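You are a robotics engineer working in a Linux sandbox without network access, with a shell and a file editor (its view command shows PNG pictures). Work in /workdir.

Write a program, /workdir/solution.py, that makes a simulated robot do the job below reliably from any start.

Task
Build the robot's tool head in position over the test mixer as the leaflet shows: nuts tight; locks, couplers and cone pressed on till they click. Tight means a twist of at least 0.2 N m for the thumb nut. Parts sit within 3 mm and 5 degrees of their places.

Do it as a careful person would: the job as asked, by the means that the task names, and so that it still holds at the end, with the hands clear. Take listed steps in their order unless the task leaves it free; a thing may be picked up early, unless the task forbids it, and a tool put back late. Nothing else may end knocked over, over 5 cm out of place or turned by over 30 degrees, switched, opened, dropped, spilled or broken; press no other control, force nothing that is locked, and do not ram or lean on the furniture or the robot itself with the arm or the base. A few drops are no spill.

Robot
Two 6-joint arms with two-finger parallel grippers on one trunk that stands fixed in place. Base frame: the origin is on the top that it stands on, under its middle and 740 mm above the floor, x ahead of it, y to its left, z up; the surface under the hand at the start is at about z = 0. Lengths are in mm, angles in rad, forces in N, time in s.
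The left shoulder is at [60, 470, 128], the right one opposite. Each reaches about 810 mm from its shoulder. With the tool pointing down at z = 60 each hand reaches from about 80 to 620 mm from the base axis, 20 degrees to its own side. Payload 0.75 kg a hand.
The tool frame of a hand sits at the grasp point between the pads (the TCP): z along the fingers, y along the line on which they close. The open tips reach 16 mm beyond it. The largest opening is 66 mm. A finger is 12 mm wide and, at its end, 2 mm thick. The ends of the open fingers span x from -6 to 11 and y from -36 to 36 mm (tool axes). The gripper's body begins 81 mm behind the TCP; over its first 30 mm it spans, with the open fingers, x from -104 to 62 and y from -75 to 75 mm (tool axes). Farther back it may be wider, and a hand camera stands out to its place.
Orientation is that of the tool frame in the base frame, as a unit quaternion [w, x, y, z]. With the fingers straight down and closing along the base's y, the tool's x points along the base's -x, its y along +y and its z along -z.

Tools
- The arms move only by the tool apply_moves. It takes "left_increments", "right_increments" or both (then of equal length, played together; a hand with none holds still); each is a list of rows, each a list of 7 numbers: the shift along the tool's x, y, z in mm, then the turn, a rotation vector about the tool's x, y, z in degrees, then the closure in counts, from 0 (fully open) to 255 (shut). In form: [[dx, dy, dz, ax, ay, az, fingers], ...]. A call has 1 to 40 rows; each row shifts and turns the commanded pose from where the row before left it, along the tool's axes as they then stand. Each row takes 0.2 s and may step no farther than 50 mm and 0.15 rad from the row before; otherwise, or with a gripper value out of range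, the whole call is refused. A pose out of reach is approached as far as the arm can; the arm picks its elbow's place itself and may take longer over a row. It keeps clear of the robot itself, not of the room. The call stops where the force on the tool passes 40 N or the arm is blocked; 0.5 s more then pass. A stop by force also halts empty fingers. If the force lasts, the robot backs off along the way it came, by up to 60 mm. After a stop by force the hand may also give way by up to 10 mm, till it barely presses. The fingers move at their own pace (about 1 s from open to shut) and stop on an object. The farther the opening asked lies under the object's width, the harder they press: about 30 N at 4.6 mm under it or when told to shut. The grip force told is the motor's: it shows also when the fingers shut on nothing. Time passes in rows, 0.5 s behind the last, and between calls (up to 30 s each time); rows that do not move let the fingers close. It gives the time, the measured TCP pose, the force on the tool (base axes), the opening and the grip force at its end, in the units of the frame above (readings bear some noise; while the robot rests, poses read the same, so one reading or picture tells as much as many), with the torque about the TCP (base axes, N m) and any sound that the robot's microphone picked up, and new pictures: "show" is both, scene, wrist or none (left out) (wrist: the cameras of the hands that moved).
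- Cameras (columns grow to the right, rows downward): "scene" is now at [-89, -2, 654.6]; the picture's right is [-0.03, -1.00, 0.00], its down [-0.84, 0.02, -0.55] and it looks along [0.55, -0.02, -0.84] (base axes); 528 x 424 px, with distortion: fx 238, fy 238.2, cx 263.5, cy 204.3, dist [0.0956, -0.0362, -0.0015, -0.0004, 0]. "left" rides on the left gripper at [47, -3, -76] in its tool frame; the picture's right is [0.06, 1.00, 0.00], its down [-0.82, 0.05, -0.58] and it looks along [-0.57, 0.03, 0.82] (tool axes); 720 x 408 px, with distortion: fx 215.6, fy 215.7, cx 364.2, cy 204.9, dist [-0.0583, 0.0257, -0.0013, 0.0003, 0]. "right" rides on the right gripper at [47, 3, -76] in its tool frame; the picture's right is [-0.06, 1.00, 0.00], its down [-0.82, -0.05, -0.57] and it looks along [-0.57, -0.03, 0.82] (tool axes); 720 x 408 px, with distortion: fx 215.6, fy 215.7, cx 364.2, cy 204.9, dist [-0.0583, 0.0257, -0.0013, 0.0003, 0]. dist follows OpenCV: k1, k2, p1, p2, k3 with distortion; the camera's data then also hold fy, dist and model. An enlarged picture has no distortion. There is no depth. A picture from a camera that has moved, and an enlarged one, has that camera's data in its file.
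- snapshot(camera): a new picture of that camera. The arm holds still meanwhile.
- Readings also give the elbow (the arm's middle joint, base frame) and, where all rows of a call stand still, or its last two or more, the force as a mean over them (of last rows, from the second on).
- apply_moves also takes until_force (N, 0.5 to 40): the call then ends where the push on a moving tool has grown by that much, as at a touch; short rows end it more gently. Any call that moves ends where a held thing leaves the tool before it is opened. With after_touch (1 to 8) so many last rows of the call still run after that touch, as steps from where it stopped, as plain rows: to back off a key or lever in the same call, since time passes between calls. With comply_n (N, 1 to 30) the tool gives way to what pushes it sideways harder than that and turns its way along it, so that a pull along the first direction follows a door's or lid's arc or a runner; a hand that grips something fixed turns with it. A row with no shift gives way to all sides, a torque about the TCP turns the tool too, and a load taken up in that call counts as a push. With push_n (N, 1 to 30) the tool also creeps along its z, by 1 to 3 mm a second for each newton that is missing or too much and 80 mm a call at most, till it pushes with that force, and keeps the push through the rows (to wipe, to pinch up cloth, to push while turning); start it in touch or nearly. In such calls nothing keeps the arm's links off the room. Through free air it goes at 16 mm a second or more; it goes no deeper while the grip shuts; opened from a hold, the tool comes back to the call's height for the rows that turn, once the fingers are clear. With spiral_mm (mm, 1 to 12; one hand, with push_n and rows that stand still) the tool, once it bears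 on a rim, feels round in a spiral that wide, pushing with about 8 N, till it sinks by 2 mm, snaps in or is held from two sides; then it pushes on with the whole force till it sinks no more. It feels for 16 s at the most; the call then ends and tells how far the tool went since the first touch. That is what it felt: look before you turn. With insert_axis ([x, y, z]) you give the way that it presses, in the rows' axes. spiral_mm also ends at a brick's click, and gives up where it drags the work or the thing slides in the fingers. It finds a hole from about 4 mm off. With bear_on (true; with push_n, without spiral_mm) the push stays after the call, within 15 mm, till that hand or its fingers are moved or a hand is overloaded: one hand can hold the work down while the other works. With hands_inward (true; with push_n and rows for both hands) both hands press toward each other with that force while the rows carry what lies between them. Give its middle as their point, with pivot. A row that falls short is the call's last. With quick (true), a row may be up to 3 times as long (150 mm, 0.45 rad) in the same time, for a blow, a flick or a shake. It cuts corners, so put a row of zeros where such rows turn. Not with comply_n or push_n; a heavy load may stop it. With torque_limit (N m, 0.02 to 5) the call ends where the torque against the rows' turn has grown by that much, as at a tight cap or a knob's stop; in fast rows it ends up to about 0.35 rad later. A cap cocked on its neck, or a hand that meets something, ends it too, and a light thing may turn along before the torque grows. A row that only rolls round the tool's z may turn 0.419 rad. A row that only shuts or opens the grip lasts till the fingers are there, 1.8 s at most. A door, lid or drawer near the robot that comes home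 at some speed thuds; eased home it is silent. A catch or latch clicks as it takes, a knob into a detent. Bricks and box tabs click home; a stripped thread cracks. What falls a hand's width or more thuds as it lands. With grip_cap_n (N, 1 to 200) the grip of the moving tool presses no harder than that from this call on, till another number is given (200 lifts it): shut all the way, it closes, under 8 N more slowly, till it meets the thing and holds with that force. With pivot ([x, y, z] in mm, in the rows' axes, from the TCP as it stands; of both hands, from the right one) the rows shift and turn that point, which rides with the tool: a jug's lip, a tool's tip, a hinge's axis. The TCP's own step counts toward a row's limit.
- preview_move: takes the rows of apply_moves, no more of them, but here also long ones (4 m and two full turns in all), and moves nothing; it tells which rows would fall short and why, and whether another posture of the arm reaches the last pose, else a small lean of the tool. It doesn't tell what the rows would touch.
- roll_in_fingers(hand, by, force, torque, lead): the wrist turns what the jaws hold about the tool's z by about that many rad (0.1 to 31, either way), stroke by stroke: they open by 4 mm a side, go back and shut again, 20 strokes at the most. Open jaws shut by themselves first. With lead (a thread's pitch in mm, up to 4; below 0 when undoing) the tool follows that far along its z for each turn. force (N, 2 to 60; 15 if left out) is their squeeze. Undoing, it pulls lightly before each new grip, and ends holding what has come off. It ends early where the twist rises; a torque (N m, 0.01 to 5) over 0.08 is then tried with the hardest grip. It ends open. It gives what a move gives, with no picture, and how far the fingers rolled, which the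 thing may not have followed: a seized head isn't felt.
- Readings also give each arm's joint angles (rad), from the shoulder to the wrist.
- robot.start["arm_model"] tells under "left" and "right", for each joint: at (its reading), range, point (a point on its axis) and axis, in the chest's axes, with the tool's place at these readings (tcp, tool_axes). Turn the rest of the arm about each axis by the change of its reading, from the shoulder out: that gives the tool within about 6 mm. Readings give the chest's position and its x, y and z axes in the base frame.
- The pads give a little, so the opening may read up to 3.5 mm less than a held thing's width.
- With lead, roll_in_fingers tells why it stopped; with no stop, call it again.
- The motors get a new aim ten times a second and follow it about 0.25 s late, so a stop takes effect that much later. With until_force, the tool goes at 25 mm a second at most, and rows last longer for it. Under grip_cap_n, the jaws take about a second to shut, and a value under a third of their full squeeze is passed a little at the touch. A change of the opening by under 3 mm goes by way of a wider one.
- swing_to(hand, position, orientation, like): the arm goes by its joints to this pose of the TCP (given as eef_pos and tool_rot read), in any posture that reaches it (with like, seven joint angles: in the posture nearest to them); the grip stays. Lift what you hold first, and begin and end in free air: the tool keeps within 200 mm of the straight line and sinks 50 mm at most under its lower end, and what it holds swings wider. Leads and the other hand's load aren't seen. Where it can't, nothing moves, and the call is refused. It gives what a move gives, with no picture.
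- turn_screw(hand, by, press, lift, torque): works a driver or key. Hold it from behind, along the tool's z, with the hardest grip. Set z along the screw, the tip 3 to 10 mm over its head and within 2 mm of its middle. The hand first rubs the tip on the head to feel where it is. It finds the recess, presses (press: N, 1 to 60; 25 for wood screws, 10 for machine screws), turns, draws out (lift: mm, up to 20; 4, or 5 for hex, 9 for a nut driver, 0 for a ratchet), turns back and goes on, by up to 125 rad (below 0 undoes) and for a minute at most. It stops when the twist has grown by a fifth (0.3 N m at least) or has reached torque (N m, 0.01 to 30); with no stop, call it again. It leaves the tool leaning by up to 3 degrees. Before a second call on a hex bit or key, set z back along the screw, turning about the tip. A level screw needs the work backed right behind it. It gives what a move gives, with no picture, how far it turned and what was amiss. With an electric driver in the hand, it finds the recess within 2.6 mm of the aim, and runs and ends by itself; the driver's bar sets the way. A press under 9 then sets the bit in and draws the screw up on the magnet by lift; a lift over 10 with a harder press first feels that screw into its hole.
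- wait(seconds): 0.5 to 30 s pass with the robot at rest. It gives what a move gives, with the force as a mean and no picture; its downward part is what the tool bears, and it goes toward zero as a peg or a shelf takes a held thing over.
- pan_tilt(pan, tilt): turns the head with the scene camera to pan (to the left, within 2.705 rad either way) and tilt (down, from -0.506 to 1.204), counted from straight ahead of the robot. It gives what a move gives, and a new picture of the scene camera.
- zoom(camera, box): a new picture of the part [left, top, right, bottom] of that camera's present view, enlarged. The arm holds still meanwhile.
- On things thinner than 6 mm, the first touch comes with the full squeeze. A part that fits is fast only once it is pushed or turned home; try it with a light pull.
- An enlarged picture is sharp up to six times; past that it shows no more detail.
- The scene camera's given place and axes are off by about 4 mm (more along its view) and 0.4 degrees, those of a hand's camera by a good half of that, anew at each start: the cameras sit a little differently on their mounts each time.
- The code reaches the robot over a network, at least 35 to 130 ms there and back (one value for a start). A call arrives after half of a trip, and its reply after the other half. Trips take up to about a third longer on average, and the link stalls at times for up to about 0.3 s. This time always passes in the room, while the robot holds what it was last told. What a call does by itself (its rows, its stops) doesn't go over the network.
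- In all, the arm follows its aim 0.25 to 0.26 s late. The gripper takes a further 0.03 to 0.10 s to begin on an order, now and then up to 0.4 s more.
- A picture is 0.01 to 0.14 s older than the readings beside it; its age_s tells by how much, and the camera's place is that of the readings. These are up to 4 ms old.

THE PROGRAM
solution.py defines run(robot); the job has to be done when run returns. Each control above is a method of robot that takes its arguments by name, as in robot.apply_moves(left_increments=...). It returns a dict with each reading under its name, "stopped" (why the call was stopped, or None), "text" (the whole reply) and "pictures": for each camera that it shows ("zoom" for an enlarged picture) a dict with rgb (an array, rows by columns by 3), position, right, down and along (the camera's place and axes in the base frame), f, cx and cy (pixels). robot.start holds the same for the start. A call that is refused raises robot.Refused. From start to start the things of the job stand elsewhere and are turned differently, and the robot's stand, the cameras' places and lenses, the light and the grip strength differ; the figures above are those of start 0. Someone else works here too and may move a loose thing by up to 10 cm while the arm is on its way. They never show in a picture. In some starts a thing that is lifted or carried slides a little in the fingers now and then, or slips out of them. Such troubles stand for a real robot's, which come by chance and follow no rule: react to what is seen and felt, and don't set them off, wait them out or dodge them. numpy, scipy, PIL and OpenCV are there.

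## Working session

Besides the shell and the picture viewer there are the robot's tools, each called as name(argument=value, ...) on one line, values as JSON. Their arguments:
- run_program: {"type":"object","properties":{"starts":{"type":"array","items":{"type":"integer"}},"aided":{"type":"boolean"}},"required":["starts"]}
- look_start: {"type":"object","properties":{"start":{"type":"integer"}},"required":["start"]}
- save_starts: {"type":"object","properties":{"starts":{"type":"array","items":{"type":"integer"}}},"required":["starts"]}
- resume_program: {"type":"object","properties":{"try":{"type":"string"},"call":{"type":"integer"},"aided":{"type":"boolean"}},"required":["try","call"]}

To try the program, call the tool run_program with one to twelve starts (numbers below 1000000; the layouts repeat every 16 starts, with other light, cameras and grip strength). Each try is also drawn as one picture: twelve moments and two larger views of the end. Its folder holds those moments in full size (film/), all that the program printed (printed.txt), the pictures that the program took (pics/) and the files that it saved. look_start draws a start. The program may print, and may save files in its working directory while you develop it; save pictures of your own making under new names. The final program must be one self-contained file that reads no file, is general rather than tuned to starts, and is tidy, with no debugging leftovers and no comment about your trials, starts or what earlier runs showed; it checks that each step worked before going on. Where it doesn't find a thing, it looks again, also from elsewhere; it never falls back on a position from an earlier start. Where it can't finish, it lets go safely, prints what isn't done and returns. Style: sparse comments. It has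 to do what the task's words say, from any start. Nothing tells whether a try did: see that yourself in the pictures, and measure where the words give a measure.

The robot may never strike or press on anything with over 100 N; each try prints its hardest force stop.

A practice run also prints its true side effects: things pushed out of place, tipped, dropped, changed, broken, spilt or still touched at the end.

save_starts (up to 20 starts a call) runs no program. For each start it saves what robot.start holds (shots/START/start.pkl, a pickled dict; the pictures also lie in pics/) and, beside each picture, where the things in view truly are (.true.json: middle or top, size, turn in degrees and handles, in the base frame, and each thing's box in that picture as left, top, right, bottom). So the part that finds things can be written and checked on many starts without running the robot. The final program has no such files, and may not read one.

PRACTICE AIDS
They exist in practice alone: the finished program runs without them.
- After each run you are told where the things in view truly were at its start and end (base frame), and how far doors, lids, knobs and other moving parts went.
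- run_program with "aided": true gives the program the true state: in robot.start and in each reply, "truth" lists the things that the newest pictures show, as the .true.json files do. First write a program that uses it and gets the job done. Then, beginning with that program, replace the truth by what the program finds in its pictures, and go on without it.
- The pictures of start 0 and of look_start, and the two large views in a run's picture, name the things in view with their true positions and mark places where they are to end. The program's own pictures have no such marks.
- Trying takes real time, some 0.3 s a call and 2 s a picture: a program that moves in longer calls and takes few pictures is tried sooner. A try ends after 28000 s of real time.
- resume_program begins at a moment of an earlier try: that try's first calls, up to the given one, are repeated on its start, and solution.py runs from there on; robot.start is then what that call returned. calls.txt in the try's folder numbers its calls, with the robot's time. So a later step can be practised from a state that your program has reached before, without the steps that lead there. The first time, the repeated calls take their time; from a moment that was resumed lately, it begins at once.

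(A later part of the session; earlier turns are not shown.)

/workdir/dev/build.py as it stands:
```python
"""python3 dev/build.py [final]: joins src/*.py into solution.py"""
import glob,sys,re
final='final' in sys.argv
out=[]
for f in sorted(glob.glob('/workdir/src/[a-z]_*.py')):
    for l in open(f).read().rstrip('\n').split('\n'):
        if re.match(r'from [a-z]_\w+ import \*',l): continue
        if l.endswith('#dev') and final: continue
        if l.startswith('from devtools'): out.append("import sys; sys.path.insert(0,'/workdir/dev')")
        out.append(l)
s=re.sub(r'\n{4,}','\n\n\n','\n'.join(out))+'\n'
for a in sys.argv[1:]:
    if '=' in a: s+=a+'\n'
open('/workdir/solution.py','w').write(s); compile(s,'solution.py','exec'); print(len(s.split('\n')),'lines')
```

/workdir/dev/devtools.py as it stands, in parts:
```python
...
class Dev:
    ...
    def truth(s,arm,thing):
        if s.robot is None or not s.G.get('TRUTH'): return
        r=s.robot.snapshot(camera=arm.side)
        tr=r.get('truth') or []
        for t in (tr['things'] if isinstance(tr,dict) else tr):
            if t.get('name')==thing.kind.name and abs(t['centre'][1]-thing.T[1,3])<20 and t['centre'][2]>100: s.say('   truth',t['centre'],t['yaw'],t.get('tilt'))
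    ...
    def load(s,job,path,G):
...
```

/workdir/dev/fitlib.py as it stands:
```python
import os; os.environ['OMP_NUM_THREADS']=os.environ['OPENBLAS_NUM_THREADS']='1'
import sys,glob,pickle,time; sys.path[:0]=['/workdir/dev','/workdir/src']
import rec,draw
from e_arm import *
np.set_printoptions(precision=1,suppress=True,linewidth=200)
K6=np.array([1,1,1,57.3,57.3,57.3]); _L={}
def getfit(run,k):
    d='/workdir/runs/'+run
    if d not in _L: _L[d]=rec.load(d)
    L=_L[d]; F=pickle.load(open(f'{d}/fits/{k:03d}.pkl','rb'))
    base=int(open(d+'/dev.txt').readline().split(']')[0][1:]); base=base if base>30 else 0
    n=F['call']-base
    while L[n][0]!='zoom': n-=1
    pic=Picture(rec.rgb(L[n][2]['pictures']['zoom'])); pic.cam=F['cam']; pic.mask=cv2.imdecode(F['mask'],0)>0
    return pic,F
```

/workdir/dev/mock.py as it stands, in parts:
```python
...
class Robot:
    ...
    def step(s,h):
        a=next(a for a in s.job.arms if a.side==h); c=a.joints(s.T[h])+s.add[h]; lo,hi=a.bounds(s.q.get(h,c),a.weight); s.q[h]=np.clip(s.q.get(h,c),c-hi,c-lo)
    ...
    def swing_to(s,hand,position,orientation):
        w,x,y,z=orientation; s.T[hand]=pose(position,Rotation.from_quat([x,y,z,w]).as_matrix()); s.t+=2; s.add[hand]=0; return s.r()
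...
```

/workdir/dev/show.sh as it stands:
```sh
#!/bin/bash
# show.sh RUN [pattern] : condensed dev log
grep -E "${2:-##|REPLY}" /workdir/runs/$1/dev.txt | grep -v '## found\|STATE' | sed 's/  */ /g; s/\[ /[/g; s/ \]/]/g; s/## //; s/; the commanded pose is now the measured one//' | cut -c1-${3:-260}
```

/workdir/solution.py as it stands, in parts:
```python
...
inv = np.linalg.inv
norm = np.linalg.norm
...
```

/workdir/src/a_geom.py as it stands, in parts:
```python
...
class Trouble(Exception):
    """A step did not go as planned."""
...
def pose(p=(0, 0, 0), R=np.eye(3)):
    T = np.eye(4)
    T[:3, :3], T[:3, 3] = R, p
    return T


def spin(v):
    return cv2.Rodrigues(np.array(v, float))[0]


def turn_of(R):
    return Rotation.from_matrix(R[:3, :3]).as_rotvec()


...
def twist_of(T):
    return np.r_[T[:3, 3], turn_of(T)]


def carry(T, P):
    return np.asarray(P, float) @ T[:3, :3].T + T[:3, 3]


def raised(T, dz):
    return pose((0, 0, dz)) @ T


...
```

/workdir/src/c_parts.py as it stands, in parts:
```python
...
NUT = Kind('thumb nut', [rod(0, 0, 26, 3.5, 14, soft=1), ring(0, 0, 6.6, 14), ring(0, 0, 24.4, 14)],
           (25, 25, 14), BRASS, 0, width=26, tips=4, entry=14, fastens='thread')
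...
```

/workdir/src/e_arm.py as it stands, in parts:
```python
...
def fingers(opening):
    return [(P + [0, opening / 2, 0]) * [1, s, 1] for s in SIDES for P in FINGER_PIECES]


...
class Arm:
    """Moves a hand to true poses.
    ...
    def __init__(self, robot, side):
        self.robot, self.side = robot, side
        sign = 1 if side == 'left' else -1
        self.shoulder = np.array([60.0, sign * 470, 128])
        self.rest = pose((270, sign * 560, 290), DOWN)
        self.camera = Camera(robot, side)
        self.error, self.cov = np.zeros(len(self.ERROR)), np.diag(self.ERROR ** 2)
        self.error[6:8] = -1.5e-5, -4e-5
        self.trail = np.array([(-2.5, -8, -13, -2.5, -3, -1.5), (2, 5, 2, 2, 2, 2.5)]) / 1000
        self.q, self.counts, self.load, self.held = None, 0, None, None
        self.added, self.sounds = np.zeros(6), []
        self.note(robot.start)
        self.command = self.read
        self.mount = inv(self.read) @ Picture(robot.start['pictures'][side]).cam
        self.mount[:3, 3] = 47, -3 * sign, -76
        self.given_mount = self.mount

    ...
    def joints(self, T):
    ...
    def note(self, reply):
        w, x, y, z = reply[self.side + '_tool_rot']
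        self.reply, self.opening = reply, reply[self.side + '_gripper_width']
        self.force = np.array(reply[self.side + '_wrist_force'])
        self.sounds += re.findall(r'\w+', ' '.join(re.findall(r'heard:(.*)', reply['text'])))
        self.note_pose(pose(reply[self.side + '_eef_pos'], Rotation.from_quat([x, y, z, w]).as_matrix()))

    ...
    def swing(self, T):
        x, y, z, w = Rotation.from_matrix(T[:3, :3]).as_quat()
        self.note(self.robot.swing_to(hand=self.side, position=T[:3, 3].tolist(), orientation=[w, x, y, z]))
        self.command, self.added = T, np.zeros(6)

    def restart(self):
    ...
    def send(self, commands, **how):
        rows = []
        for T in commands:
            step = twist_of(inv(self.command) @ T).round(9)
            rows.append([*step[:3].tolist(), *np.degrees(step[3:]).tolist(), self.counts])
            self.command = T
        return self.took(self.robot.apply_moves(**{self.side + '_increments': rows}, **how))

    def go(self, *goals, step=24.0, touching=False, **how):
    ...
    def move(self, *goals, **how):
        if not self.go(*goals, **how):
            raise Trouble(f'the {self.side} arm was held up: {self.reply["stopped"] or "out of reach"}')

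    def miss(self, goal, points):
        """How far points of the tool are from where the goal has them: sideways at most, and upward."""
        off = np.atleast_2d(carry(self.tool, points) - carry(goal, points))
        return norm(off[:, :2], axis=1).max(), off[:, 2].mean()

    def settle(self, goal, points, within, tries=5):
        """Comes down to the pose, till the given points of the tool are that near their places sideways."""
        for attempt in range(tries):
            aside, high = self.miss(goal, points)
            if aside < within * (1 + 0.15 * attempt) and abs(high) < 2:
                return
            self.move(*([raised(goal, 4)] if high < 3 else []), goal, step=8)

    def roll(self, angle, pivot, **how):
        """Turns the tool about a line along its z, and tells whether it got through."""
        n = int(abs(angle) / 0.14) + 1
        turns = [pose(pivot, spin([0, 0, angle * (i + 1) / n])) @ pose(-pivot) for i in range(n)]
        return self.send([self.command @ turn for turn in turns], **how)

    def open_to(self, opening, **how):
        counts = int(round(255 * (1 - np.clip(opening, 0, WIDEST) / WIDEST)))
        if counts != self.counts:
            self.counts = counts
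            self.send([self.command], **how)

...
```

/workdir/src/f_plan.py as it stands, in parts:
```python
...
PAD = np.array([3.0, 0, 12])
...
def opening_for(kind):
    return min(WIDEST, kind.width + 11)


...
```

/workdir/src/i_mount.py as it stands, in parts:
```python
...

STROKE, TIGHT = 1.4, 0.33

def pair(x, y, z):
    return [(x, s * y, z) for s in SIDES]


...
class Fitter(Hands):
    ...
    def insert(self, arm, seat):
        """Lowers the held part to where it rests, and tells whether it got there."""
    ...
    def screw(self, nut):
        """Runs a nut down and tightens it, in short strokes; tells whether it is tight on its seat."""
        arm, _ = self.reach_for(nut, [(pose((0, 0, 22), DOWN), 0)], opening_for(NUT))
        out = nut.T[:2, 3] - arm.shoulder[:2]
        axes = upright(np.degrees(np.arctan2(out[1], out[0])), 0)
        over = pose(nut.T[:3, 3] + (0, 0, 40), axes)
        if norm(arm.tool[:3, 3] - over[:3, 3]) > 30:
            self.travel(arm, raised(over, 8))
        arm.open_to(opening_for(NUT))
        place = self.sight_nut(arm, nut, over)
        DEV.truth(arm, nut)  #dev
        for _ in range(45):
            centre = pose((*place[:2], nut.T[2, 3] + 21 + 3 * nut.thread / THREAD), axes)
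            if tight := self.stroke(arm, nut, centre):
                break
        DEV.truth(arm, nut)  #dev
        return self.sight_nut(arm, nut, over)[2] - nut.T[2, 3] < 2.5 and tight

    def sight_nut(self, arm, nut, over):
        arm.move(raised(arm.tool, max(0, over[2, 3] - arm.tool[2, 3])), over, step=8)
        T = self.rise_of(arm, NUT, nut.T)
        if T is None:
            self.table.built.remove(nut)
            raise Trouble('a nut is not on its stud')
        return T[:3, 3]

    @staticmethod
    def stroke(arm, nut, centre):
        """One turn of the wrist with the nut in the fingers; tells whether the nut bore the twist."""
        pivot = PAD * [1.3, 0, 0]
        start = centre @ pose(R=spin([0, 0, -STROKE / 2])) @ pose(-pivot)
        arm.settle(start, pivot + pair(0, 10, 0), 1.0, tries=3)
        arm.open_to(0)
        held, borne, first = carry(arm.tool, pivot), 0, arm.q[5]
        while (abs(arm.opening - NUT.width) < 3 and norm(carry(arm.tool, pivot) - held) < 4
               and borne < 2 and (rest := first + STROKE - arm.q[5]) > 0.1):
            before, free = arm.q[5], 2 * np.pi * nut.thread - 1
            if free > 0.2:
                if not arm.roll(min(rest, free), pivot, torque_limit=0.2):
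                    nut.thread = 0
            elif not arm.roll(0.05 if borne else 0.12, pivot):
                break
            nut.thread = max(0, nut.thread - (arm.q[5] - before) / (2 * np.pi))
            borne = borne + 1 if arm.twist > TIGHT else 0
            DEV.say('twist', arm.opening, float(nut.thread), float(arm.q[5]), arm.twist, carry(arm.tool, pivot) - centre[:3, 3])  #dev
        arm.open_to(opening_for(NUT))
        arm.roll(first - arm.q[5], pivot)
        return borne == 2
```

```bash
cd /workdir && sed 's/  */ /g; s/\[ /[/g; s/ \]/]/g' runs/026_start2/dev.txt | awk -F'[][]' '$2>=545 && $2<=601' | cut -c1-200 | head -50; echo; sed 's/  */ /g; s/\[ /[/g; s/ \]/]/g' runs/026_start2/dev.txt | awk -F'[][]' '$2>=850 && $2<=864' | cut -c1-220
```

```text
[545] went r [291.9 -144.2 189.2] miss [0.3 0.6 -1.8] [-0.1 0.1 0.2] dq [-0.2 4.7 -0.2 1.1 -1.6 -3.3] lead [2.1 -18.4 5.7 5.4 2.5 -3.] F [3.8 6.4 5.9] w 37.00
[547] ## twist 25.40 4.24 0.75 0.05 [0.1 0.6 -2.1]
[550] went r [291.9 -144.2 189.1] miss [0.7 0.8 0.5] [-0.2 0.1 0.] dq [0.2 5.6 -9.1 -0.9 6.8 -0.3] lead [-2.3 -18.3 5.8 0.7 2.8 -2.3] F [2.4 4. 6.3] w 37.40
[552] ## twist 26.10 4.03 0.75 0.06 [0.7 0.7 -0.1]
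[555] went r [291.9 -144.2 189.] miss [0.7 1.2 0.6] [-0.1 0.3 -0.] dq [-1.6 7.7 -12.2 3.5 8.9 -1.2] lead [2.1 -18.2 8.9 5.4 1.4 -2.3] F [2.1 4. 5.2] w 37.10
[556] went r [291.9 -144.2 189.] miss [0.2 0.9 -3.1] [-0.2 0.2 -0.2] dq [0. 7.4 0.4 1.3 -2.8 2.8] lead [2.5 -18.2 12.4 0.2 -0.4 1.6] F [2.5 3.1 5.2] w 37.10
[557] went r [291.9 -144.2 189.] miss [1.2 1.8 -1.2] [-0. -0.1 0.2] dq [0.9 7.1 -5.4 -1.6 -2.4 -1.9] lead [2.2 -18.2 12.3 -0.1 0.2 -2.6] F [1. -0.4 3.] w 37.10
[559] ## twist 25.90 3.81 0.74 0.01 [1.8 0.9 -1.8]
[562] went r [291.9 -144.2 188.9] miss [0.6 1.9 -1.4] [-0.2 0.1 0.2] dq [1.9 9. -7.4 -0.9 1.7 -1.1] lead [-1. -18.2 14.2 4.7 0.7 -2.2] F [1.9 3.5 6.3] w 37.10
[563] went r [291.9 -144.2 188.9] miss [0.1 1.2 -0.9] [-0.4 0.2 -0.1] dq [1.6 9.2 -9. -0.2 7.2 4.] lead [-2.6 -18.2 16.8 4.9 0.4 1.7] F [1.9 2.7 5.4] w 37.10
[564] went r [291.9 -144.2 188.9] miss [-0.3 0.4 -2.1] [-0.4 0.5 -0.1] dq [-0.2 8.7 -4.5 2.5 6.6 2.1] lead [-2.9 -18.2 19.9 5. -1.1 -2.8] F [1.8 2.8 6.3] w 37.10
[566] ## twist 25.20 3.59 0.74 0.08 [0.2 0.7 -3.1]
[569] went r [291.9 -144.2 188.8] miss [0.6 0. -4.8] [-0.5 0.4 -0.] dq [-1.5 10.6 2. 0.5 -1.6 -1.3] lead [1.6 -18.1 21.5 4.5 -2.4 -3.2] F [2.7 4.3 5.1] w 37.50
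[570] went r [291.9 -144.2 188.8] miss [1.7 0.9 -4.7] [-0.3 0.1 -0.] dq [-0.8 11.2 0.7 -2.6 -6.4 -0.2] lead [1.9 -18.1 20.8 -0.1 -2.1 0.7] F [2.5 2.6 5.4] w 37.50
[571] went r [291.9 -144.2 188.8] miss [0.2 1.2 -4.5] [-0.4 0.2 -0.] dq [1.4 10.5 1.2 -0.3 -4.4 1.7] lead [2.1 -18.1 20.5 4.9 -0.8 0.8] F [3.1 3.6 5.6] w 37.50
[573] ## twist 25.80 3.37 0.75 0.07 [0.3 1.1 -5.3]
[576] went r [291.9 -144.2 188.7] miss [0.6 0.5 -5.4] [-0.8 0.3 0.1] dq [1. 14. -0.4 -3.2 0.2 -1.3] lead [1.8 -18. 20.1 0.5 0.1 -3.3] F [3.1 4.7 4.9] w 36.90
[577] went r [291.9 -144.2 188.7] miss [0.5 0. -4.7] [-0.7 0.7 0.] dq [-3. 14.3 -3.1 3.5 5.3 -3.4] lead [-2.9 -18. 20.2 5.6 0. 0.7] F [2.4 4.8 5.1] w 36.90
[578] went r [291.9 -144.2 188.7] miss [0.4 0.2 -5.2] [-0.9 0.3 -0.] dq [1.9 14.6 -1.8 -4.8 3.5 2.5] lead [2.2 -18. 21.3 0.4 -1. 1.4] F [2.3 3.8 6.3] w 36.90
[580] ## twist 25.80 3.15 0.74 0.03 [-0. 0.6 -5.7]
[583] went r [291.9 -144.2 188.6] miss [0.2 1. -6.4] [-0.6 0.6 0.1] dq [-0.6 15.7 0.8 3.1 -1.8 -3.4] lead [1.8 -18. 22. 5.8 -1.7 -2.8] F [5. 5.1 6.] w 37.20
[584] went r [291.9 -144.2 188.6] miss [1.7 1.7 -3.1] [-0.4 0.1 0.2] dq [0.1 14.2 -8.4 -2.2 1.7 -2.5] lead [1.9 -18. 21.7 0.7 -1.3 1.5] F [2.6 3.9 6.6] w 37.20
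[585] went r [291.9 -144.2 188.6] miss [0.7 2.2 -3.9] [-0.3 0.5 0.2] dq [-0.8 15.9 -7.9 4.4 2.3 -4.1] lead [0.2 -18. 24.6 5.6 -1.7 2.] F [2.4 1.1 5.6] w 37.20
[587] ## twist 25.50 2.93 0.75 0.10 [1.7 1.3 -5.4]
[590] went r [291.9 -144.2 188.5] miss [0.8 0.1 -8.5] [-1. 0.5 -0.] dq [-0.3 18.7 3.6 -2.1 -2.5 0.5] lead [2.1 -17.9 27.4 0.3 -2.2 -0.8] F [4.3 6. 5.2] w 37.60
[591] went r [291.9 -144.2 188.5] miss [0. 0.9 -5.3] [-0.9 0.8 0.3] dq [-0.1 18.9 -7.3 2.3 9.2 -6.] lead [2.1 -17.9 26.2 5.2 -1.6 -0.9] F [3. 3.6 6.1] w 37.60
[592] went r [291.9 -144.2 188.5] miss [1.6 0.7 -6.] [-0.9 0.5 0.2] dq [-1. 19.5 -5.9 -2.4 4. -3.4] lead [2.1 -17.9 28.7 0.3 -3.5 4.] F [2.2 2.7 5.4] w 37.60
[594] ## twist 26.00 2.71 0.75 0.08 [1.1 1.1 -6.6]
[597] went r [291.9 -144.2 188.4] miss [0.5 2.2 -6.3] [-0.7 0.5 -0.2] dq [1.4 19.9 -5.2 1.1 0.6 4.4] lead [-2.1 -17.8 30.8 5.2 -4.3 1.] F [0.5 2.1 4.4] w 36.80
[598] went r [291.9 -144.2 188.4] miss [0.3 0.2 -6.7] [-1.2 0.7 -0.] dq [0.3 20.2 -4.3 -1.4 7.7 0.5] lead [-2.4 -17.8 32.6 0.5 -4.4 0.1] F [2. 3.1 6.2] w 36.80
[599] went r [291.9 -144.2 188.4] miss [1.2 1.4 -8.] [-0.8 0.6 -0.] dq [-1.3 20.8 -0.8 1.5 -3. -0.9] lead [-2.5 -17.8 34.1 5.3 -6. -0.] F [0.2 2.4 5.1] w 36.80
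[601] REPLY stopped in row 4 (right hand): the torque grew by the amount asked; the commanded pose is now the measured one
[601] ## twist 26.00 0.00 -0.37 0.07 [0.7 1.4 -8.4]

[850] ## gripped thumb nut 25.30
[850] off [-1.3 -0. -1.9 -0. 0. -0.]
[851] went r [278. -526.3 24.1] miss [7.7 -0.2 1.4] [-0.1 -0.8 -0.6] dq [5.6 10.7 -17.3 3. -7.1 14.4] lead [-11.5 -29.2 -18.4 2. -1.2 -16.] F [-0.4 -1.4 -11.6] w 25.30
[852] went r [285.5 -526.5 70.6] miss [5.1 0.2 2.6] [-0.2 -0.6 -0.1] dq [8.1 3.4 -13.2 -2.2 -1.2 11.8] lead [-11.8 -33.1 -14.9 -2.3 0.3 -14.9] F [1.1 0.5 -10.2] w 25.30
[853] went r [291.3 -52.1 218.1] miss [14. 0.7 3.7] [0.8 -0.4 -0.1] dq [-25.6 20.5 -45.8 1.1 9.4 -23.2] lead [-9.8 -15.6 -11.4 2.7 0.5 -20.9] F [-9.7 -18.5 -11.2] w 25.30
[854] slid 0.88 [0.2 0. 0. -0. -1.2 -0.] snug 0.89
[854] fit#20 held thumb nut 0.89 71 x [0.3 0. -0. -0. -0.5 -0.] sd [0.2 0.1 0.2 0.4 0.4 0.5]
[854] fit#21 dock 0.83 435 x [0.4 -0.8 0.3 -0.1 -0.1 -0.1] sd [0.1 0.2 0.3 0.1 0.1 0.1]
[855] went r [291.5 -51.8 204.1] miss [12.6 -2.2 -0.3] [-0.1 -0. -0.1] dq [-24.8 19.4 -30.1 -1.4 12.5 -23.5] lead [-7.8 -56.7 16.9 -2. -6.4 -14.9] F [10.7 19.1 6.7] w 25.30
[856] slid 0.81 [-0.1 0.1 -0.1 -0. 0.5 -0.] snug 0.82
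[856] fit#22 held thumb nut 0.82 114 x [-0.2 0.1 0. -0. 0.2 -0.] sd [0.2 0.1 0.3 0.4 0.4 0.5]
[856] fit#23 dock 0.74 485 x [-0.1 0.1 0.2 0. 0. -0.] sd [0.1 0.2 0.2 0.1 0.1 0.1]
[857] went r [291.4 -52.1 202.1] miss [12.2 -2.2 1.1] [-0.1 -0.2 -0.1] dq [-23.2 16.6 -30.1 -3.2 12.8 -22.6] lead [-5.8 -60.1 20.4 -1.7 -8.4 -13.1] F [11.8 19.7 7.1] w 25.30
[858] went r [291.4 -52.1 202.1] miss [10.5 -2.6 2.5] [-0.1 0.1 -0.] dq [-22.3 14.2 -30.9 0.6 18.4 -21.5] lead [-3.8 -63.6 23.9 3.4 -10.4 -11.1] F [6.4 10.3 1.5] w 25.30
[859] went r [291.4 -52.1 202.1] miss [10.2 -1.5 2.6] [0.3 -0.1 -0.2] dq [-20.6 11.1 -26.5 0.7 10.1 -16.8] lead [-1.8 -67.1 27.4 -1.2 -12.4 -9.2] F [11.4 19.9 6.5] w 25.30
[860] went r [291.4 -52.1 202.1] miss [8.6 -2. 4.] [0.3 -0.1 -0.2] dq [-18.1 6.8 -24.4 0.6 12.4 -14.3] lead [0.2 -70.6 30.9 -1.4 -14.4 -7.2] F [7.8 13. 3.5] w 25.30
[861] went r [291.4 -52.1 202.1] miss [8.4 -1.7 4.1] [0.4 -0.2 -0.2] dq [-17.7 5.1 -22.1 1.1 9.1 -13.7] lead [2.2 -73. 34.4 -1.5 -16.4 -4.9] F [10.9 18.8 7.3] w 25.30
[862] went r [291.4 -52.1 197.3] miss [7. -1. 3.2] [0.4 -0.2 -0.3] dq [-14.4 4.2 -17.3 1.1 5.5 -9.1] lead [4.2 -74.8 37.9 -1.7 -18.2 -2.9] F [11.2 20.1 7.] w 25.30
[863] went r [291.4 -52.1 188.3] miss [8.3 -1.9 8.8] [1.3 -1. -0.3] dq [-15.2 -13.2 -8.5 -4.6 -6.1 -10.8] lead [4.2 -74.8 37.9 -1.7 -18.2 -2.9] F [11.3 17.8 9.2] w 25.30
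[863] ## lowered thumb nut [8.5 -1.8 13.1]
[864] REPLY the right tool went since the first touch: [1.1, 2.0, -8.0] / stopped in row 2 (right hand): it sank and bears again, or is held from two sides; the commanded pose is now the measured one
[864] ## felt thumb nut [9.8 0.6 5.3]
```

```bash
cd /workdir && cat > /tmp/drift.py <<'E'
import sys; sys.path.insert(0,'/workdir/dev')
from fitlib import *
L=rec.load('/workdir/runs/'+sys.argv[1]); a,b,st=map(int,sys.argv[2:5]); base=480
arm=Arm.__new__(Arm); arm.shoulder=np.array([60.,-470,128])
def P(p,q): w,x,y,z=q; return pose(p,Rotation.from_quat([x,y,z,w]).as_matrix())
cmd=None
for i,(n,k,r) in enumerate(L):
    if 'right_eef_pos' not in r: continue
    read=P(r['right_eef_pos'],r['right_tool_rot'])
    if n=='swing_to' and k['hand']=='right': cmd=P(k['position'],k['orientation'])
    if n=='apply_moves' and 'right_increments' in k and cmd is not None:
        for row in k['right_increments']: cmd=cmd@pose(row[:3],spin(np.radians(row[3:6])))
    stop='measured one' in r['text']
    if cmd is not None and a<=i+base<=b and (i%st==0 or stop or n=='swing_to'): print(i+base,n[:5],len(k.get('right_increments',[])),[x for x in k if 'incr' not in x],(arm.joints(cmd)-arm.joints(read))*1e3,r['right_gripper_width'],'STOP' if stop else '')
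    if stop or cmd is None: cmd=read
E
python3 /tmp/drift.py 026_start2 600 856 6
```

```text
600 apply 1 [] [-243.9 -367.8   96.   120.8  296.6 1311.5] 25.6 
601 apply 10 ['torque_limit'] [-246.2 -382.8  109.2  119.1  300.1 2450. ] 26.0 STOP
606 apply 12 [] [ -3.6 -23.4   4.2   2.3   1.2   0.5] 36.6 
609 swing 0 ['hand', 'position', 'orientation'] [ -3.1 -38.6  -5.7   4.6  -0.6   1.3] 36.6 
624 apply 1 [] [ 1.9 -2.8  2.1  8.9 -2.   5.7] 25.4 
630 apply 1 [] [-3.7 -2.3  0.2 -1.3 -1.7  8.9] 25.4 
636 apply 1 [] [  2.  -18.8   9.2   3.   -5.3   6.4] 25.6 
642 apply 1 [] [ -4.  -18.1   6.7   3.1  -4.4   4.7] 25.6 
648 apply 1 [] [  0.1 -18.8   0.6   2.3  -0.9   4. ] 36.7 
654 apply 1 [] [  1.7 -20.    2.4   6.4  -0.1  11.3] 26.2 
660 apply 1 [] [  0.7 -17.8  -1.5   1.3   3.    6.4] 26.2 
666 apply 1 [] [  0.6 -23.9   6.4  -0.9  -3.2   2.7] 36.8 
672 apply 1 [] [  2.2 -20.5   5.2   0.7  -3.5   7.1] 25.6 
678 apply 1 [] [ -0.1 -21.2   6.1  -2.3  -5.1  12. ] 25.8 
684 apply 3 [] [  6.8 -21.   17.2   0.1  -8.9   1.5] 36.5 
690 apply 1 [] [  1.8 -19.6  13.6   4.7  -6.    8. ] 25.8 
696 apply 1 [] [  1.9 -21.9  16.4   3.2  -7.3   8. ] 25.8 
702 apply 1 [] [  5.9 -11.9  16.7   2.8  -6.8  -0.8] 26.0 
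708 apply 1 [] [  3.4 -10.7  14.    3.1  -4.5   6.9] 26.0 
714 apply 1 [] [  4.3 -13.8  16.9  -0.5  -6.5   6.5] 26.0 
720 apply 1 [] [  6.1 -29.7  18.7   1.1  -9.2   0.5] 25.7 
726 apply 1 [] [  4.  -26.4  13.9  -1.2  -5.   12. ] 25.7 
732 apply 1 [] [  6.1 -28.7  15.9  -0.7  -7.1   1.6] 36.7 
738 apply 1 [] [  7.9 -26.4  10.3   3.2  -0.6  12.7] 25.7 
744 apply 1 [] [  5.2 -24.9   8.2   1.5  -0.4  10.4] 25.7 
750 apply 1 [] [  5.8 -31.1  15.7  -0.1  -5.9   6.8] 36.9 
756 apply 1 [] [  9.7 -29.1  24.    3.1  -8.8   9.8] 25.9 
762 apply 1 [] [  6.3 -26.4  19.5   5.3  -5.2  10. ] 25.9 
768 apply 10 [] [ 12.  -28.6  20.6   4.   -5.3  -3.4] 37.3 
774 apply 1 [] [  7.5 -27.7  20.9   3.7  -3.8  11.1] 25.6 
780 apply 1 [] [  6.5 -27.1  18.5   2.8  -1.8   8.6] 25.6 
786 apply 11 [] [ 12.1 -28.3  20.3  -0.1  -5.6   0.4] 37.4 
792 apply 1 [] [ 10.  -28.3  26.9   5.3 -10.4  11.8] 25.8 
798 apply 1 [] [  8.2 -27.8  24.3   3.5  -6.9   7.5] 25.8 
804 apply 11 [] [ 12.3 -29.5  25.7   0.7  -7.1   2.2] 37.0 
810 apply 1 [] [  6.8 -27.3  23.2   3.6  -6.8   7.6] 25.9 
816 apply 1 [] [  6.9 -27.4  22.1  -2.   -5.2   9.5] 25.9 
822 apply 11 [] [ 14.4 -29.9  26.3   0.5  -8.6   4.5] 37.0 
828 apply 1 [] [ 10.8 -28.9  35.8   3.5 -12.7  17.1] 25.1 
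834 apply 1 [] [ 11.3 -28.2  33.   -0.7  -9.4  12.9] 37.5 
840 apply 4 [] [-24.7  -7.7  17.7  -3.6  -9.2 -32.2] 37.5 
846 apply 3 [] [-23.  -11.6  16.1   0.6  -3.2 -37. ] 37.5 
852 apply 5 [] [-19.9 -36.4  -1.7  -0.    1.4 -26.7] 25.3 
```

```bash
cd /workdir && cat > /tmp/drift2.py <<'E'
import sys; sys.path.insert(0,'/workdir/dev')
from fitlib import *
L=rec.load('/workdir/runs/026_start2'); base=480
arm=Arm.__new__(Arm); arm.shoulder=np.array([60.,-470,128])
def P(p,q): w,x,y,z=q; return pose(p,Rotation.from_quat([x,y,z,w]).as_matrix())
def rnd(T,dp,dq):
    return pose(T[:3,3].round(dp),Rotation.from_quat(Rotation.from_matrix(T[:3,:3]).as_quat().round(dq)).as_matrix())
def sim(f_row,f_call,f_step):
    cmd=None; out=[]
    for i,(n,k,r) in enumerate(L):
        if 'right_eef_pos' not in r: continue
        read=P(r['right_eef_pos'],r['right_tool_rot'])
        if n=='swing_to' and k['hand']=='right': cmd=P(k['position'],k['orientation'])
        if n=='apply_moves' and 'right_increments' in k and cmd is not None:
            for row in k['right_increments']: cmd=f_row(f_step(cmd,np.array(row[:6])))
            cmd=f_call(cmd)
        if cmd is not None and 624<=i+base<=853: out.append((arm.joints(cmd)-arm.joints(read))*1e3)
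    o=np.array(out); return o[:40].mean(0),o[90:130].mean(0),o[170:208].mean(0),o[-12:].mean(0)
I=lambda T:T
plain=lambda c,r:c@pose(r[:3],spin(np.radians(r[3:])))
print('plain',*sim(I,I,plain))
print('turn first',*sim(I,I,lambda c,r:c@pose(R=spin(np.radians(r[3:])))@pose(r[:3])))
for dp,dq in ((1,9),(9,3),(1,3),(1,4),(2,4),(9,4)):
    print('row',dp,dq,*sim(lambda T:rnd(T,dp,dq),I,plain))
    print('call',dp,dq,*sim(I,lambda T:rnd(T,dp,dq),plain))
for d in (1,2):
    print('steps',d,*sim(I,I,lambda c,r:plain(c,r.round(d))))
E
python3 /tmp/drift2.py
```

```text
plain [  0.1 -14.8   3.9   2.4  -2.4   5.4] [  6.3 -26.6  14.2   0.5  -4.5   6.1] [  9.1 -28.8  27.6   1.3  -9.4  10.7] [-19.8 -17.5  15.5  -0.3  -4.4 -29.6]
turn first [  95.  -110.8  109.6    0.1   -6.3  101. ] [ 111.7 -216.2  214.    -2.3   -8.6  112.3] [ 129.7 -339.1  327.3   -0.8    8.2  130.6] [-660.  -376.6  169.4   38.8  182.7 -698.6]
row 1 9 [  0.2 -15.5   6.2   2.4  -3.9   5.6] [  4.5 -26.4  15.9   0.5  -6.6   4.4] [  5.4 -28.4  29.7   1.4 -12.1   7.1] [-21.2  -9.7  12.2  -0.4  -9.  -30.6]
call 1 9 [ -0.3 -15.4   6.    2.4  -3.8   5.1] [  5.2 -26.6  20.9   0.4 -11.3   5.4] [  7.7 -27.8  38.4   1.3 -21.3   9.9] [-21.1  -4.3  21.4  -1.2 -23.5 -29.4]
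row 9 3 [  0.1 -10.5  -1.6   6.3   7.9  -5.6] [  6.  -11.4  -6.    5.3  26.   -8.4] [  3.5  -0.2 -10.7  16.4  46.2 -12.8] [ -9.7 -20.7 -19.4 -31.1  66.1 -23.8]
call 9 3 [ -1.  -12.9   2.7   6.1   1.2   3.8] [  5.4 -24.2  12.    3.8   0.3  -5.6] [ 11.2 -22.7  20.7  -1.4   2.4  -2.4] [-15.7  -8.9 -10.5 -10.3  17.5 -34. ]
row 1 3 [  0.4 -10.4  -1.9   6.3   8.2  -5.3] [  6.  -10.6  -8.    5.4  27.2  -8.5] [  2.9   1.4 -14.6  16.4  48.4 -13.5] [ -7.5 -21.4 -22.5 -30.9  70.1 -22.1]
call 1 3 [ -1.  -13.    4.3   6.1  -0.3   3.9] [  3.6 -23.1  16.5   3.8  -5.3  -7.2] [  7.6 -20.7  28.2  -1.4  -7.3  -5.4] [-16.3   5.5  -9.3 -11.2   2.  -33.2]
row 1 4 [  0.1 -15.4   6.1   2.4  -3.5   5.2] [  4.  -26.7  15.9   1.9  -4.6   4.2] [  5.9 -28.7  29.9   3.1  -9.6   8.2] [-22.4 -15.   13.6  -2.6  -2.5 -29.5]
call 1 4 [ -0.4 -15.5   6.1   2.7  -4.    5.1] [  4.9 -26.7  21.    1.  -11.5   5.4] [  7.9 -28.2  39.    1.1 -22.1  10.8] [-21.2  -4.8  22.3  -0.6 -24.9 -29.1]
row 2 4 [ -0.3 -14.2   3.3   2.4  -1.9   4.8] [  5.2 -25.3  12.6   1.9  -2.6   5.3] [  7.8 -27.3  25.5   3.   -6.5  10. ] [-20.6 -20.1  14.9  -2.5   1.3 -28. ]
call 2 4 [ -0.  -14.9   3.9   2.7  -2.4   5.4] [  6.1 -26.8  14.2   1.   -4.5   6.2] [  9.2 -29.3  27.9   1.2  -9.8  11.4] [-20.3 -18.6  16.5   0.4  -5.3 -29.7]
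row 9 4 [ -0.3 -14.3   3.6   2.4  -2.1   4.8] [  5.2 -25.4  12.8   1.9  -2.8   5.4] [  7.9 -27.1  25.6   3.   -6.8  10.1] [-20.3 -19.7  15.   -2.5   0.8 -27.6]
call 9 4 [ -0.  -14.9   4.    2.7  -2.5   5.4] [  6.  -26.7  14.3   1.   -4.7   6.2] [  9.2 -29.2  28.    1.2 -10.   11.5] [-20.1 -18.2  16.7   0.3  -6.  -29.5]
steps 1 [ -2.7 -10.8  -5.1   5.1   4.6  12.7] [ -2.3 -13.   -8.2   3.2   4.4  38.2] [-5.  -4.4 -9.8  5.5  7.1 62.1] [-15.1 -70.4  61.9   4.   12.5  36.1]
steps 2 [ -0.  -14.8   3.7   2.2  -2.4   6.9] [  5.6 -26.8  14.   -0.1  -4.8  10.8] [  7.8 -29.2  27.7   0.9 -10.3  16.9] [-23.5 -24.5  23.3   1.2  -6.3 -25.9]
```

```bash
cd /workdir && sed -i '/^print/,$d' /tmp/drift2.py && cat >> /tmp/drift2.py <<'E'
for ds,da in ((1,9),(1,2),(1,3),(2,9)):
    print('steps',ds,da,*sim(I,I,lambda c,r:plain(c,np.r_[r[:3].round(ds),r[3:].round(da)])))
for th in (0.05,0.1):
    print('dead',th,*sim(I,I,lambda c,r:plain(c,np.r_[r[:3]*(abs(r[:3])>th),r[3:]])))
for sh in (0.02,0.05,-0.05,-0.1):
    print('mix',sh,*sim(I,I,lambda c,r:c@pose(spin(sh*np.radians(r[3:]))@r[:3],spin(np.radians(r[3:])))))
def rv(T,dp,dr): return pose(T[:3,3].round(dp),spin(turn_of(T).round(dr)))
for dp,dr in ((1,3),(1,4),(2,3)):
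    print('rv row',dp,dr,*sim(lambda T:rv(T,dp,dr),I,plain)); print('rv call',dp,dr,*sim(I,lambda T:rv(T,dp,dr),plain))
E
python3 /tmp/drift2.py; sed -n 628,634p runs/026_start2/calls.txt | cut -c1-300
```

```text
steps 1 9 [ -1.8 -12.5  -0.2   2.5  -0.7   3.4] [ -1.4 -13.7  -4.5   0.7   0.8  -2. ] [-3.4 -7.2 -3.1  1.7 -1.  -2.3] [  2.7   6.6 -13.6  -0.9   1.5  -6.9]
steps 1 2 [ -1.7 -12.6  -0.3   2.2  -0.7   5.1] [ -1.2 -13.9  -4.4   0.2   0.4   3.6] [-3.2 -7.8 -2.6  1.2 -2.   5.4] [ 0.2 -2.  -3.8  0.4 -0.6 -1.9]
steps 1 3 [ -1.8 -12.5  -0.1   2.4  -0.7   3.4] [ -1.4 -13.7  -4.4   0.7   0.7  -2.6] [-3.3 -7.2 -3.1  1.6 -1.  -3.3] [  3.    7.6 -14.7  -1.    1.4  -7.6]
steps 2 9 [ -0.1 -14.8   3.8   2.4  -2.3   5.2] [  5.4 -26.5  13.9   0.5  -4.4   5.2] [  7.5 -28.7  27.3   1.4  -9.3   9.1] [-20.7 -15.6  13.6  -0.2  -4.4 -30.5]
dead 0.05 [  0.2 -12.4   0.9   2.4  -1.6   5.5] [  5.8 -13.3  -3.8   0.5   0.1   5.3] [ 8.1 -6.3 -2.9  1.4 -1.5  9.2] [10.3 -6.7  1.5 -1.3  0.1  1. ]
dead 0.1 [  0.1 -12.4   1.    2.4  -1.8   5.4] [  5.9 -13.   -4.    0.5   0.    5.4] [ 7.9 -6.5 -2.4  1.4 -1.8  9. ] [10.  -6.3  1.4 -1.3 -0.3  0.7]
mix 0.02 [  1.8 -16.8   6.3   2.4  -2.6   7.2] [  8.1 -30.6  18.7   0.4  -5.    7.9] [ 10.9 -35.3  34.8   1.3 -10.1  12.6] [-28.  -26.6  21.8   0.2  -2.  -38.2]
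mix 0.05 [  4.5 -19.9   9.8   2.3  -2.9   9.9] [ 10.8 -36.5  25.6   0.3  -5.7  10.7] [ 13.8 -44.9  45.6   1.2 -11.   15.4] [-40.5 -40.2  31.    1.    1.9 -51.4]
mix -0.05 [-4.3 -9.7 -2.   2.5 -1.8  1. ] [  1.8 -16.7   2.6   0.6  -3.1   1.5] [  4.6 -12.6   9.1   1.4  -7.4   6. ] [ -0.1   5.2  -0.8  -1.4 -10.   -8.9]
mix -0.1 [-8.6 -4.5 -8.1  2.7 -1.2 -3.4] [-2.6 -6.6 -9.1  0.7 -1.7 -3. ] [ 0.1  3.6 -9.7  1.6 -5.1  1.4] [ 18.6  28.1 -17.9  -2.4 -14.9  10.9]
rv row 1 3 [  0.9 -13.    2.5   1.2   0.4   6.7] [  4.2 -25.5  14.    1.1  -3.4   5.3] [  4.3 -24.7  24.4   3.3  -6.6   0.6] [-17.9  -4.4  -1.5  -3.8   2.7 -35.7]
rv call 1 3 [ -0.2 -15.    5.1   2.1  -3.4   5.6] [  5.5 -27.4  21.8  -0.3 -13.3   6. ] [  8.6 -30.7  42.2  -1.2 -27.4  10.2] [-20.7   2.4  21.9   5.5 -35.7 -35.5]
rv row 1 4 [  0.3 -15.7   6.6   2.1  -4.    5.8] [  5.1 -27.4  17.3   0.1  -7.2   5.1] [  6.7 -29.8  31.5   0.6 -12.6   8.4] [-22.7 -11.3  13.6  -0.3  -9.6 -32.5]
rv call 1 4 [ -0.2 -15.6   6.2   2.3  -4.2   5.2] [  5.3 -26.9  21.4   0.2 -12.    5.5] [  7.8 -28.4  39.2   0.9 -22.4  10.2] [-21.   -3.3  21.2  -0.4 -25.  -29.9]
rv row 2 3 [  0.5 -13.    1.8   1.3   1.    6.2] [  5.8 -25.4  12.8   1.   -2.2   6.8] [  8.  -26.5  24.5   3.3  -4.7   4.3] [-17.2 -10.8   3.4  -3.8   4.2 -35.1]
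rv call 2 3 [  0.1 -14.7   3.3   2.1  -2.    5.8] [  6.6 -27.8  15.4  -0.3  -6.5   6.7] [ 10.2 -32.2  31.8  -1.2 -15.6  11.1] [-19.7 -11.3  17.    6.4 -17.  -35.9]
628 1116.0 s apply_moves
629 1116.8 s apply_moves
630 1117.7 s apply_moves
631 1118.7 s apply_moves
632 1120.7 s apply_moves
633 1122.2 s apply_moves
634 1123.4 s apply_moves
```

```bash
cd /workdir && python3 - <<'E'
s=open('src/e_arm.py').read()
s=s.replace('''            step = twist_of(inv(self.command) @ T).round(9)
            rows.append([*step[:3].tolist(), *np.degrees(step[3:]).tolist(), self.counts])
            self.command = T
''','''            step = twist_of(inv(self.command) @ T)
            shift, turn = step[:3].round(1), np.degrees(step[3:]).round(2)  # the robot's own resolution
            rows.append([*shift.tolist(), *turn.tolist(), self.counts])
            self.command = self.command @ pose(shift, spin(np.radians(turn)))
''')
s=s.replace('''        x, y, z, w = Rotation.from_matrix(T[:3, :3]).as_quat()
        self.note(self.robot.swing_to(hand=self.side, position=T[:3, 3].tolist(), orientation=[w, x, y, z]))
        self.command, self.added = T, np.zeros(6)
''','''        p, (x, y, z, w) = T[:3, 3].round(1), Rotation.from_matrix(T[:3, :3]).as_quat().round(3).tolist()
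        self.note(self.robot.swing_to(hand=self.side, position=p.tolist(), orientation=[w, x, y, z]))
        self.command, self.added = pose(p, Rotation.from_quat([x, y, z, w]).as_matrix()), np.zeros(6)
''')
s=s.replace('''            self.move(*([raised(goal, 4)] if high < 3 else []), goal, step=8)
''','''            self.move(*([raised(goal, 4)] if high < 3 else []), goal, step=8)
        aside, high = self.miss(goal, points)
        if aside > within + 2.5 or abs(high) > 4.5:
            raise Trouble(f'the {self.side} hand does not get to its place')
''')
open('src/e_arm.py','w').write(s)
s=open('src/i_mount.py').read()
i=s.index("        for _ in range(45):"); j=s.index("    def sight_nut")
s=s[:i]+'''        for _ in range(45):
            centre = pose((*place[:2], nut.T[2, 3] + 21.5 + nut.thread / 2), axes)
            if (tight := self.stroke(arm, nut, centre)) is not None:
                break
        DEV.truth(arm, nut)  #dev
        rise = self.sight_nut(arm, nut, over)[2] - nut.T[2, 3]
        nut.thread = np.clip(nut.thread, rise - 2.5, max(0, rise - 1))
        return bool(tight) and rise < 2.5

'''+s[j:]
i=s.index("    def stroke(")
s=s[:i]+'''    def stroke(arm, nut, centre):
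        """One turn of the wrist with the nut in the fingers.

        Gives True once the nut bears the twist, False if it binds too early, and None while it goes on turning.
        """
        pivot = PAD * [1.3, 0, 0]
        arm.settle(centre @ pose(R=spin([0, 0, -STROKE / 2])) @ pose(-pivot), pivot + pair(0, 10, 0), 1.0, tries=3)
        arm.open_to(0)
        held, first, borne, going = carry(arm.tool, pivot), arm.q[5], 0, True
        while going and borne < 2 and (rest := first + STROKE - arm.q[5]) > 0.1:
            before, free = arm.q[5], 2 * np.pi * nut.thread - 1
            if free > 0.2:
                going = arm.roll(min(rest, free), pivot, torque_limit=0.2)
            else:
                going = arm.roll(0.05 if borne else 0.12, pivot)
                borne = borne + 1 if arm.twist > TIGHT else 0
            nut.thread -= (arm.q[5] - before) / (2 * np.pi)
            going &= abs(arm.opening - NUT.width) < 3 and norm(carry(arm.tool, pivot) - held) < 4
            DEV.say('twist', arm.opening, float(nut.thread), float(arm.q[5]), arm.twist, carry(arm.tool, pivot) - centre[:3, 3])  #dev
        arm.open_to(opening_for(NUT))
        if not going or borne == 2:
            return bool(going)
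        arm.roll(first - arm.q[5], pivot)
        return None
'''
open('src/i_mount.py','w').write(s)
E
python3 dev/build.py "RESUME='/workdir/runs/022_start2/state_9.pkl'"
```

```text
1735 lines
```

resume_program(try="022_start2", call=480)

```text
start 2: the program ran to its end; ended at 1510 s after 387 calls; force stops 0; side effects: none; picture: runs/027_start2/film.png
truly, at the start (base frame, mm): setting vial middle [237.0, 107.0, 31.0], turned -95.0 degrees; carrier plate middle [348.0, 143.0, 43.0], turned -79.0 degrees; gripper finger middle [265.0, -285.0, 35.0], turned -90.0 degrees; gripper finger middle [265.0, -340.0, 35.0], turned -90.0 degrees; gripper body middle [147.0, 141.0, 17.0], turned -78.0 degrees; finger sensor middle [325.0, -285.0, 23.0], turned -90.0 degrees; spacer sleeve middle [385.0, 292.0, 10.0], turned -79.0 degrees; finger sensor middle [325.0, -340.0, 23.0], turned -90.0 degrees; spacer sleeve middle [202.0, 302.0, 10.0], turned -60.0 degrees; flange bar middle [491.0, 106.0, 10.0], turned -53.0 degrees; air coupler middle [265.0, -405.0, 26.0], turned -90.0 degrees; thumb nut middle [272.0, -529.0, 7.0], turned -113.0 degrees; dock lock middle [453.0, -266.0, 9.0], turned -98.0 degrees; air coupler middle [325.0, -405.0, 26.0], turned -90.0 degrees; thumb nut middle [370.0, -549.0, 7.0], turned -57.0 degrees; dock lock middle [377.0, -384.0, 9.0], turned -115.0 degrees
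truly, at the end (base frame, mm): setting vial middle [290.0, -99.0, 47.0], turned -95.0 degrees; carrier plate middle [290.0, -101.0, 137.0], turned -90.0 degrees; gripper body middle [290.0, -101.0, 121.0], turned -90.0 degrees; finger sensor middle [312.0, -121.0, 140.0], turned -60.0 degrees; flange bar middle [290.0, -100.0, 168.0], turned -90.0 degrees; air coupler middle [269.0, -121.0, 144.0], turned -14.0 degrees; thumb nut middle [290.0, -53.0, 173.0], turned -66.0 degrees; dock lock middle [290.0, -18.0, 113.0], turned -157.0 degrees; air coupler middle [269.0, -81.0, 144.0], turned -45.0 degrees; thumb nut middle [290.0, -149.0, 173.0], turned 38.0 degrees; dock lock middle [290.0, -182.0, 113.0], turned -39.0 degrees; changer cone middle [290.0, -100.0, 182.0], turned 5.0 degrees; tool head leaflet middle [611.0, -455.0, 133.0], turned -97.0 degrees
```

```bash
cd /workdir && cat runs/027_start2/printed.txt; dev/show.sh 027_start2 '##|REPLY' 200 | sed 's/\.0\([], ]\)/\1/g' | cut -c1-120 | awk '/twist/{n++; if(n%4!=1 && $6<0.12) next} {print}' | head -90
```

```text
[480] carry thumb nut right 0.73 [375.3 -549.1 0.] [292.3 -147.5 166.] lean 0.00
[490] gripped thumb nut 25.70
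[501] lowered thumb nut [0.4 0.7 5.9]
[502] stands [0.2 0.6 5.5] 0.07
[506] checked thumb nut 0.86 [0.1 -0.3 6.8]
[508] checked thumb nut 0.85 [-0. -0.5 7.3]
[511] twist 26.30 5.78 0.75 0.03 [-0.7 0.2 -0.3]
[532] twist 25.60 4.90 0.76 0.03 [0.1 0.7 -1.4]
[550] twist 25.90 4.02 0.78 0.05 [-0.2 0.5 -1.7]
[570] twist 25.80 3.15 0.76 0.06 [-0.2 0.2 -0.9]
[588] twist 25.30 2.27 0.74 0.05 [-0.5 0.1 0.1]
[607] twist 26.20 1.39 0.75 0.05 [0.1 0.2 -2.]
[626] twist 26.00 0.52 0.75 0.03 [-0.1 0.3 -0.9]
[637] twist 25.80 0.12 0.47 0.07 [-1.1 -0.6 -1.9]
[644] twist 25.30 0.05 -0.39 0.14 [-0.3 -0.2 -1.8]
[645] twist 25.30 0.03 -0.27 0.17 [-0.6 -0.6 -1.8]
[646] twist 25.30 0.02 -0.16 0.21 [-0.6 -0.7 -1.9]
[647] twist 25.30 -0.00 -0.04 0.27 [-0.5 -0.6 -1.7]
[648] twist 25.30 -0.02 0.07 0.35 [-0.6 -0.7 -1.8]
[649] twist 25.50 -0.03 0.13 0.42 [-0.7 -0.6 -1.7]
[652] checked thumb nut 0.86 [0. -0.4 0.4]
[652] carry thumb nut right 0.77 [277.3 -530.1 0.] [291.6 -51.5 166.] lean 0.00
[659] gripped thumb nut 25.70
[671] lowered thumb nut [0.6 0.7 5.6]
[672] stands [0.3 0.5 5.3] 0.19
[676] checked thumb nut 0.86 [0. 0.1 6.3]
[678] checked thumb nut 0.88 [0. 0.1 6.4]
[690] twist 26.00 5.34 0.76 0.06 [-0.2 -0. 1.4]
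[713] twist 25.40 4.46 0.74 0.05 [-0.2 0.2 1.4]
[735] twist 25.70 3.58 0.75 0.03 [-0.4 0.1 -1.5]
[754] twist 25.60 2.71 0.75 0.07 [0.2 0.2 -1.]
[773] twist 25.40 1.83 0.74 0.04 [-0.1 0.1 -1.7]
[794] twist 25.90 0.95 0.74 0.01 [-0. -0.5 0.5]
[816] twist 25.80 0.16 0.16 0.05 [-0.1 -0.1 -2.6]
[820] twist 25.70 0.09 0.64 0.05 [-0.3 -0. -2.4]
[827] twist 25.60 0.05 -0.53 0.12 [0. 0. 0.4]
[828] twist 25.60 0.03 -0.41 0.14 [-0. -0.3 0.5]
[829] twist 25.20 0.01 -0.30 0.16 [-0. -0.3 0.5]
[830] twist 25.20 -0.01 -0.17 0.23 [-0.2 -0.3 0.5]
[831] twist 25.30 -0.02 -0.07 0.37 [0. -0.3 0.5]
[832] twist 25.30 -0.03 -0.02 0.29 [0.1 -0.6 0.5]
[833] twist 25.90 -0.05 0.11 0.24 [0.6 -0.5 0.7]
[834] twist 25.90 -0.07 0.23 0.18 [0.5 -0.6 0.7]
[835] twist 25.30 -0.09 0.36 0.13 [0.5 -0.5 0.8]
[836] twist 25.30 -0.11 0.46 0.36 [0.4 -0.4 1.]
[837] twist 25.30 -0.11 0.51 0.37 [0.3 -0.6 1.]
[840] checked thumb nut 0.86 [0. -0.3 0.8]
[840] carry changer cone right 0.99 [385.3 -440. 0.] [291.9 -99.5 166.] lean 10.00
[848] gripped changer cone 39.00
[860] lowered changer cone [0.7 1.9 0.4]
[861] stands [0.4 1.7 0.2] 0.58
[862] REPLY heard: snap
[862] pressed 1 7 [1.5 4.2 8.6]
[866] checked changer cone 0.78 [-0.4 0.2 1.2]
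```

```bash
cd /workdir && python3 - <<'E'
s=open('src/i_mount.py').read()
s=s.replace("STROKE, TIGHT = 1.4, 0.33","STROKE, TIGHT = 1.4, 0.26")
s=s.replace('''                going = arm.roll(min(rest, free), pivot, torque_limit=0.2)
''','''                going = arm.roll(min(rest, free), pivot, torque_limit=0.2)
                arm.idle_twists.append(arm.twist)
''')
s=s.replace("borne = borne + 1 if arm.twist > TIGHT else 0","borne += arm.twist - np.median(arm.idle_twists) > TIGHT")
open('src/i_mount.py','w').write(s)
s=open('src/e_arm.py').read()
s=s.replace("self.added, self.sounds = np.zeros(6), []","self.added, self.sounds, self.idle_twists = np.zeros(6), [], [0.06]")
open('src/e_arm.py','w').write(s)
E
python3 dev/build.py
```

```text
1735 lines
```

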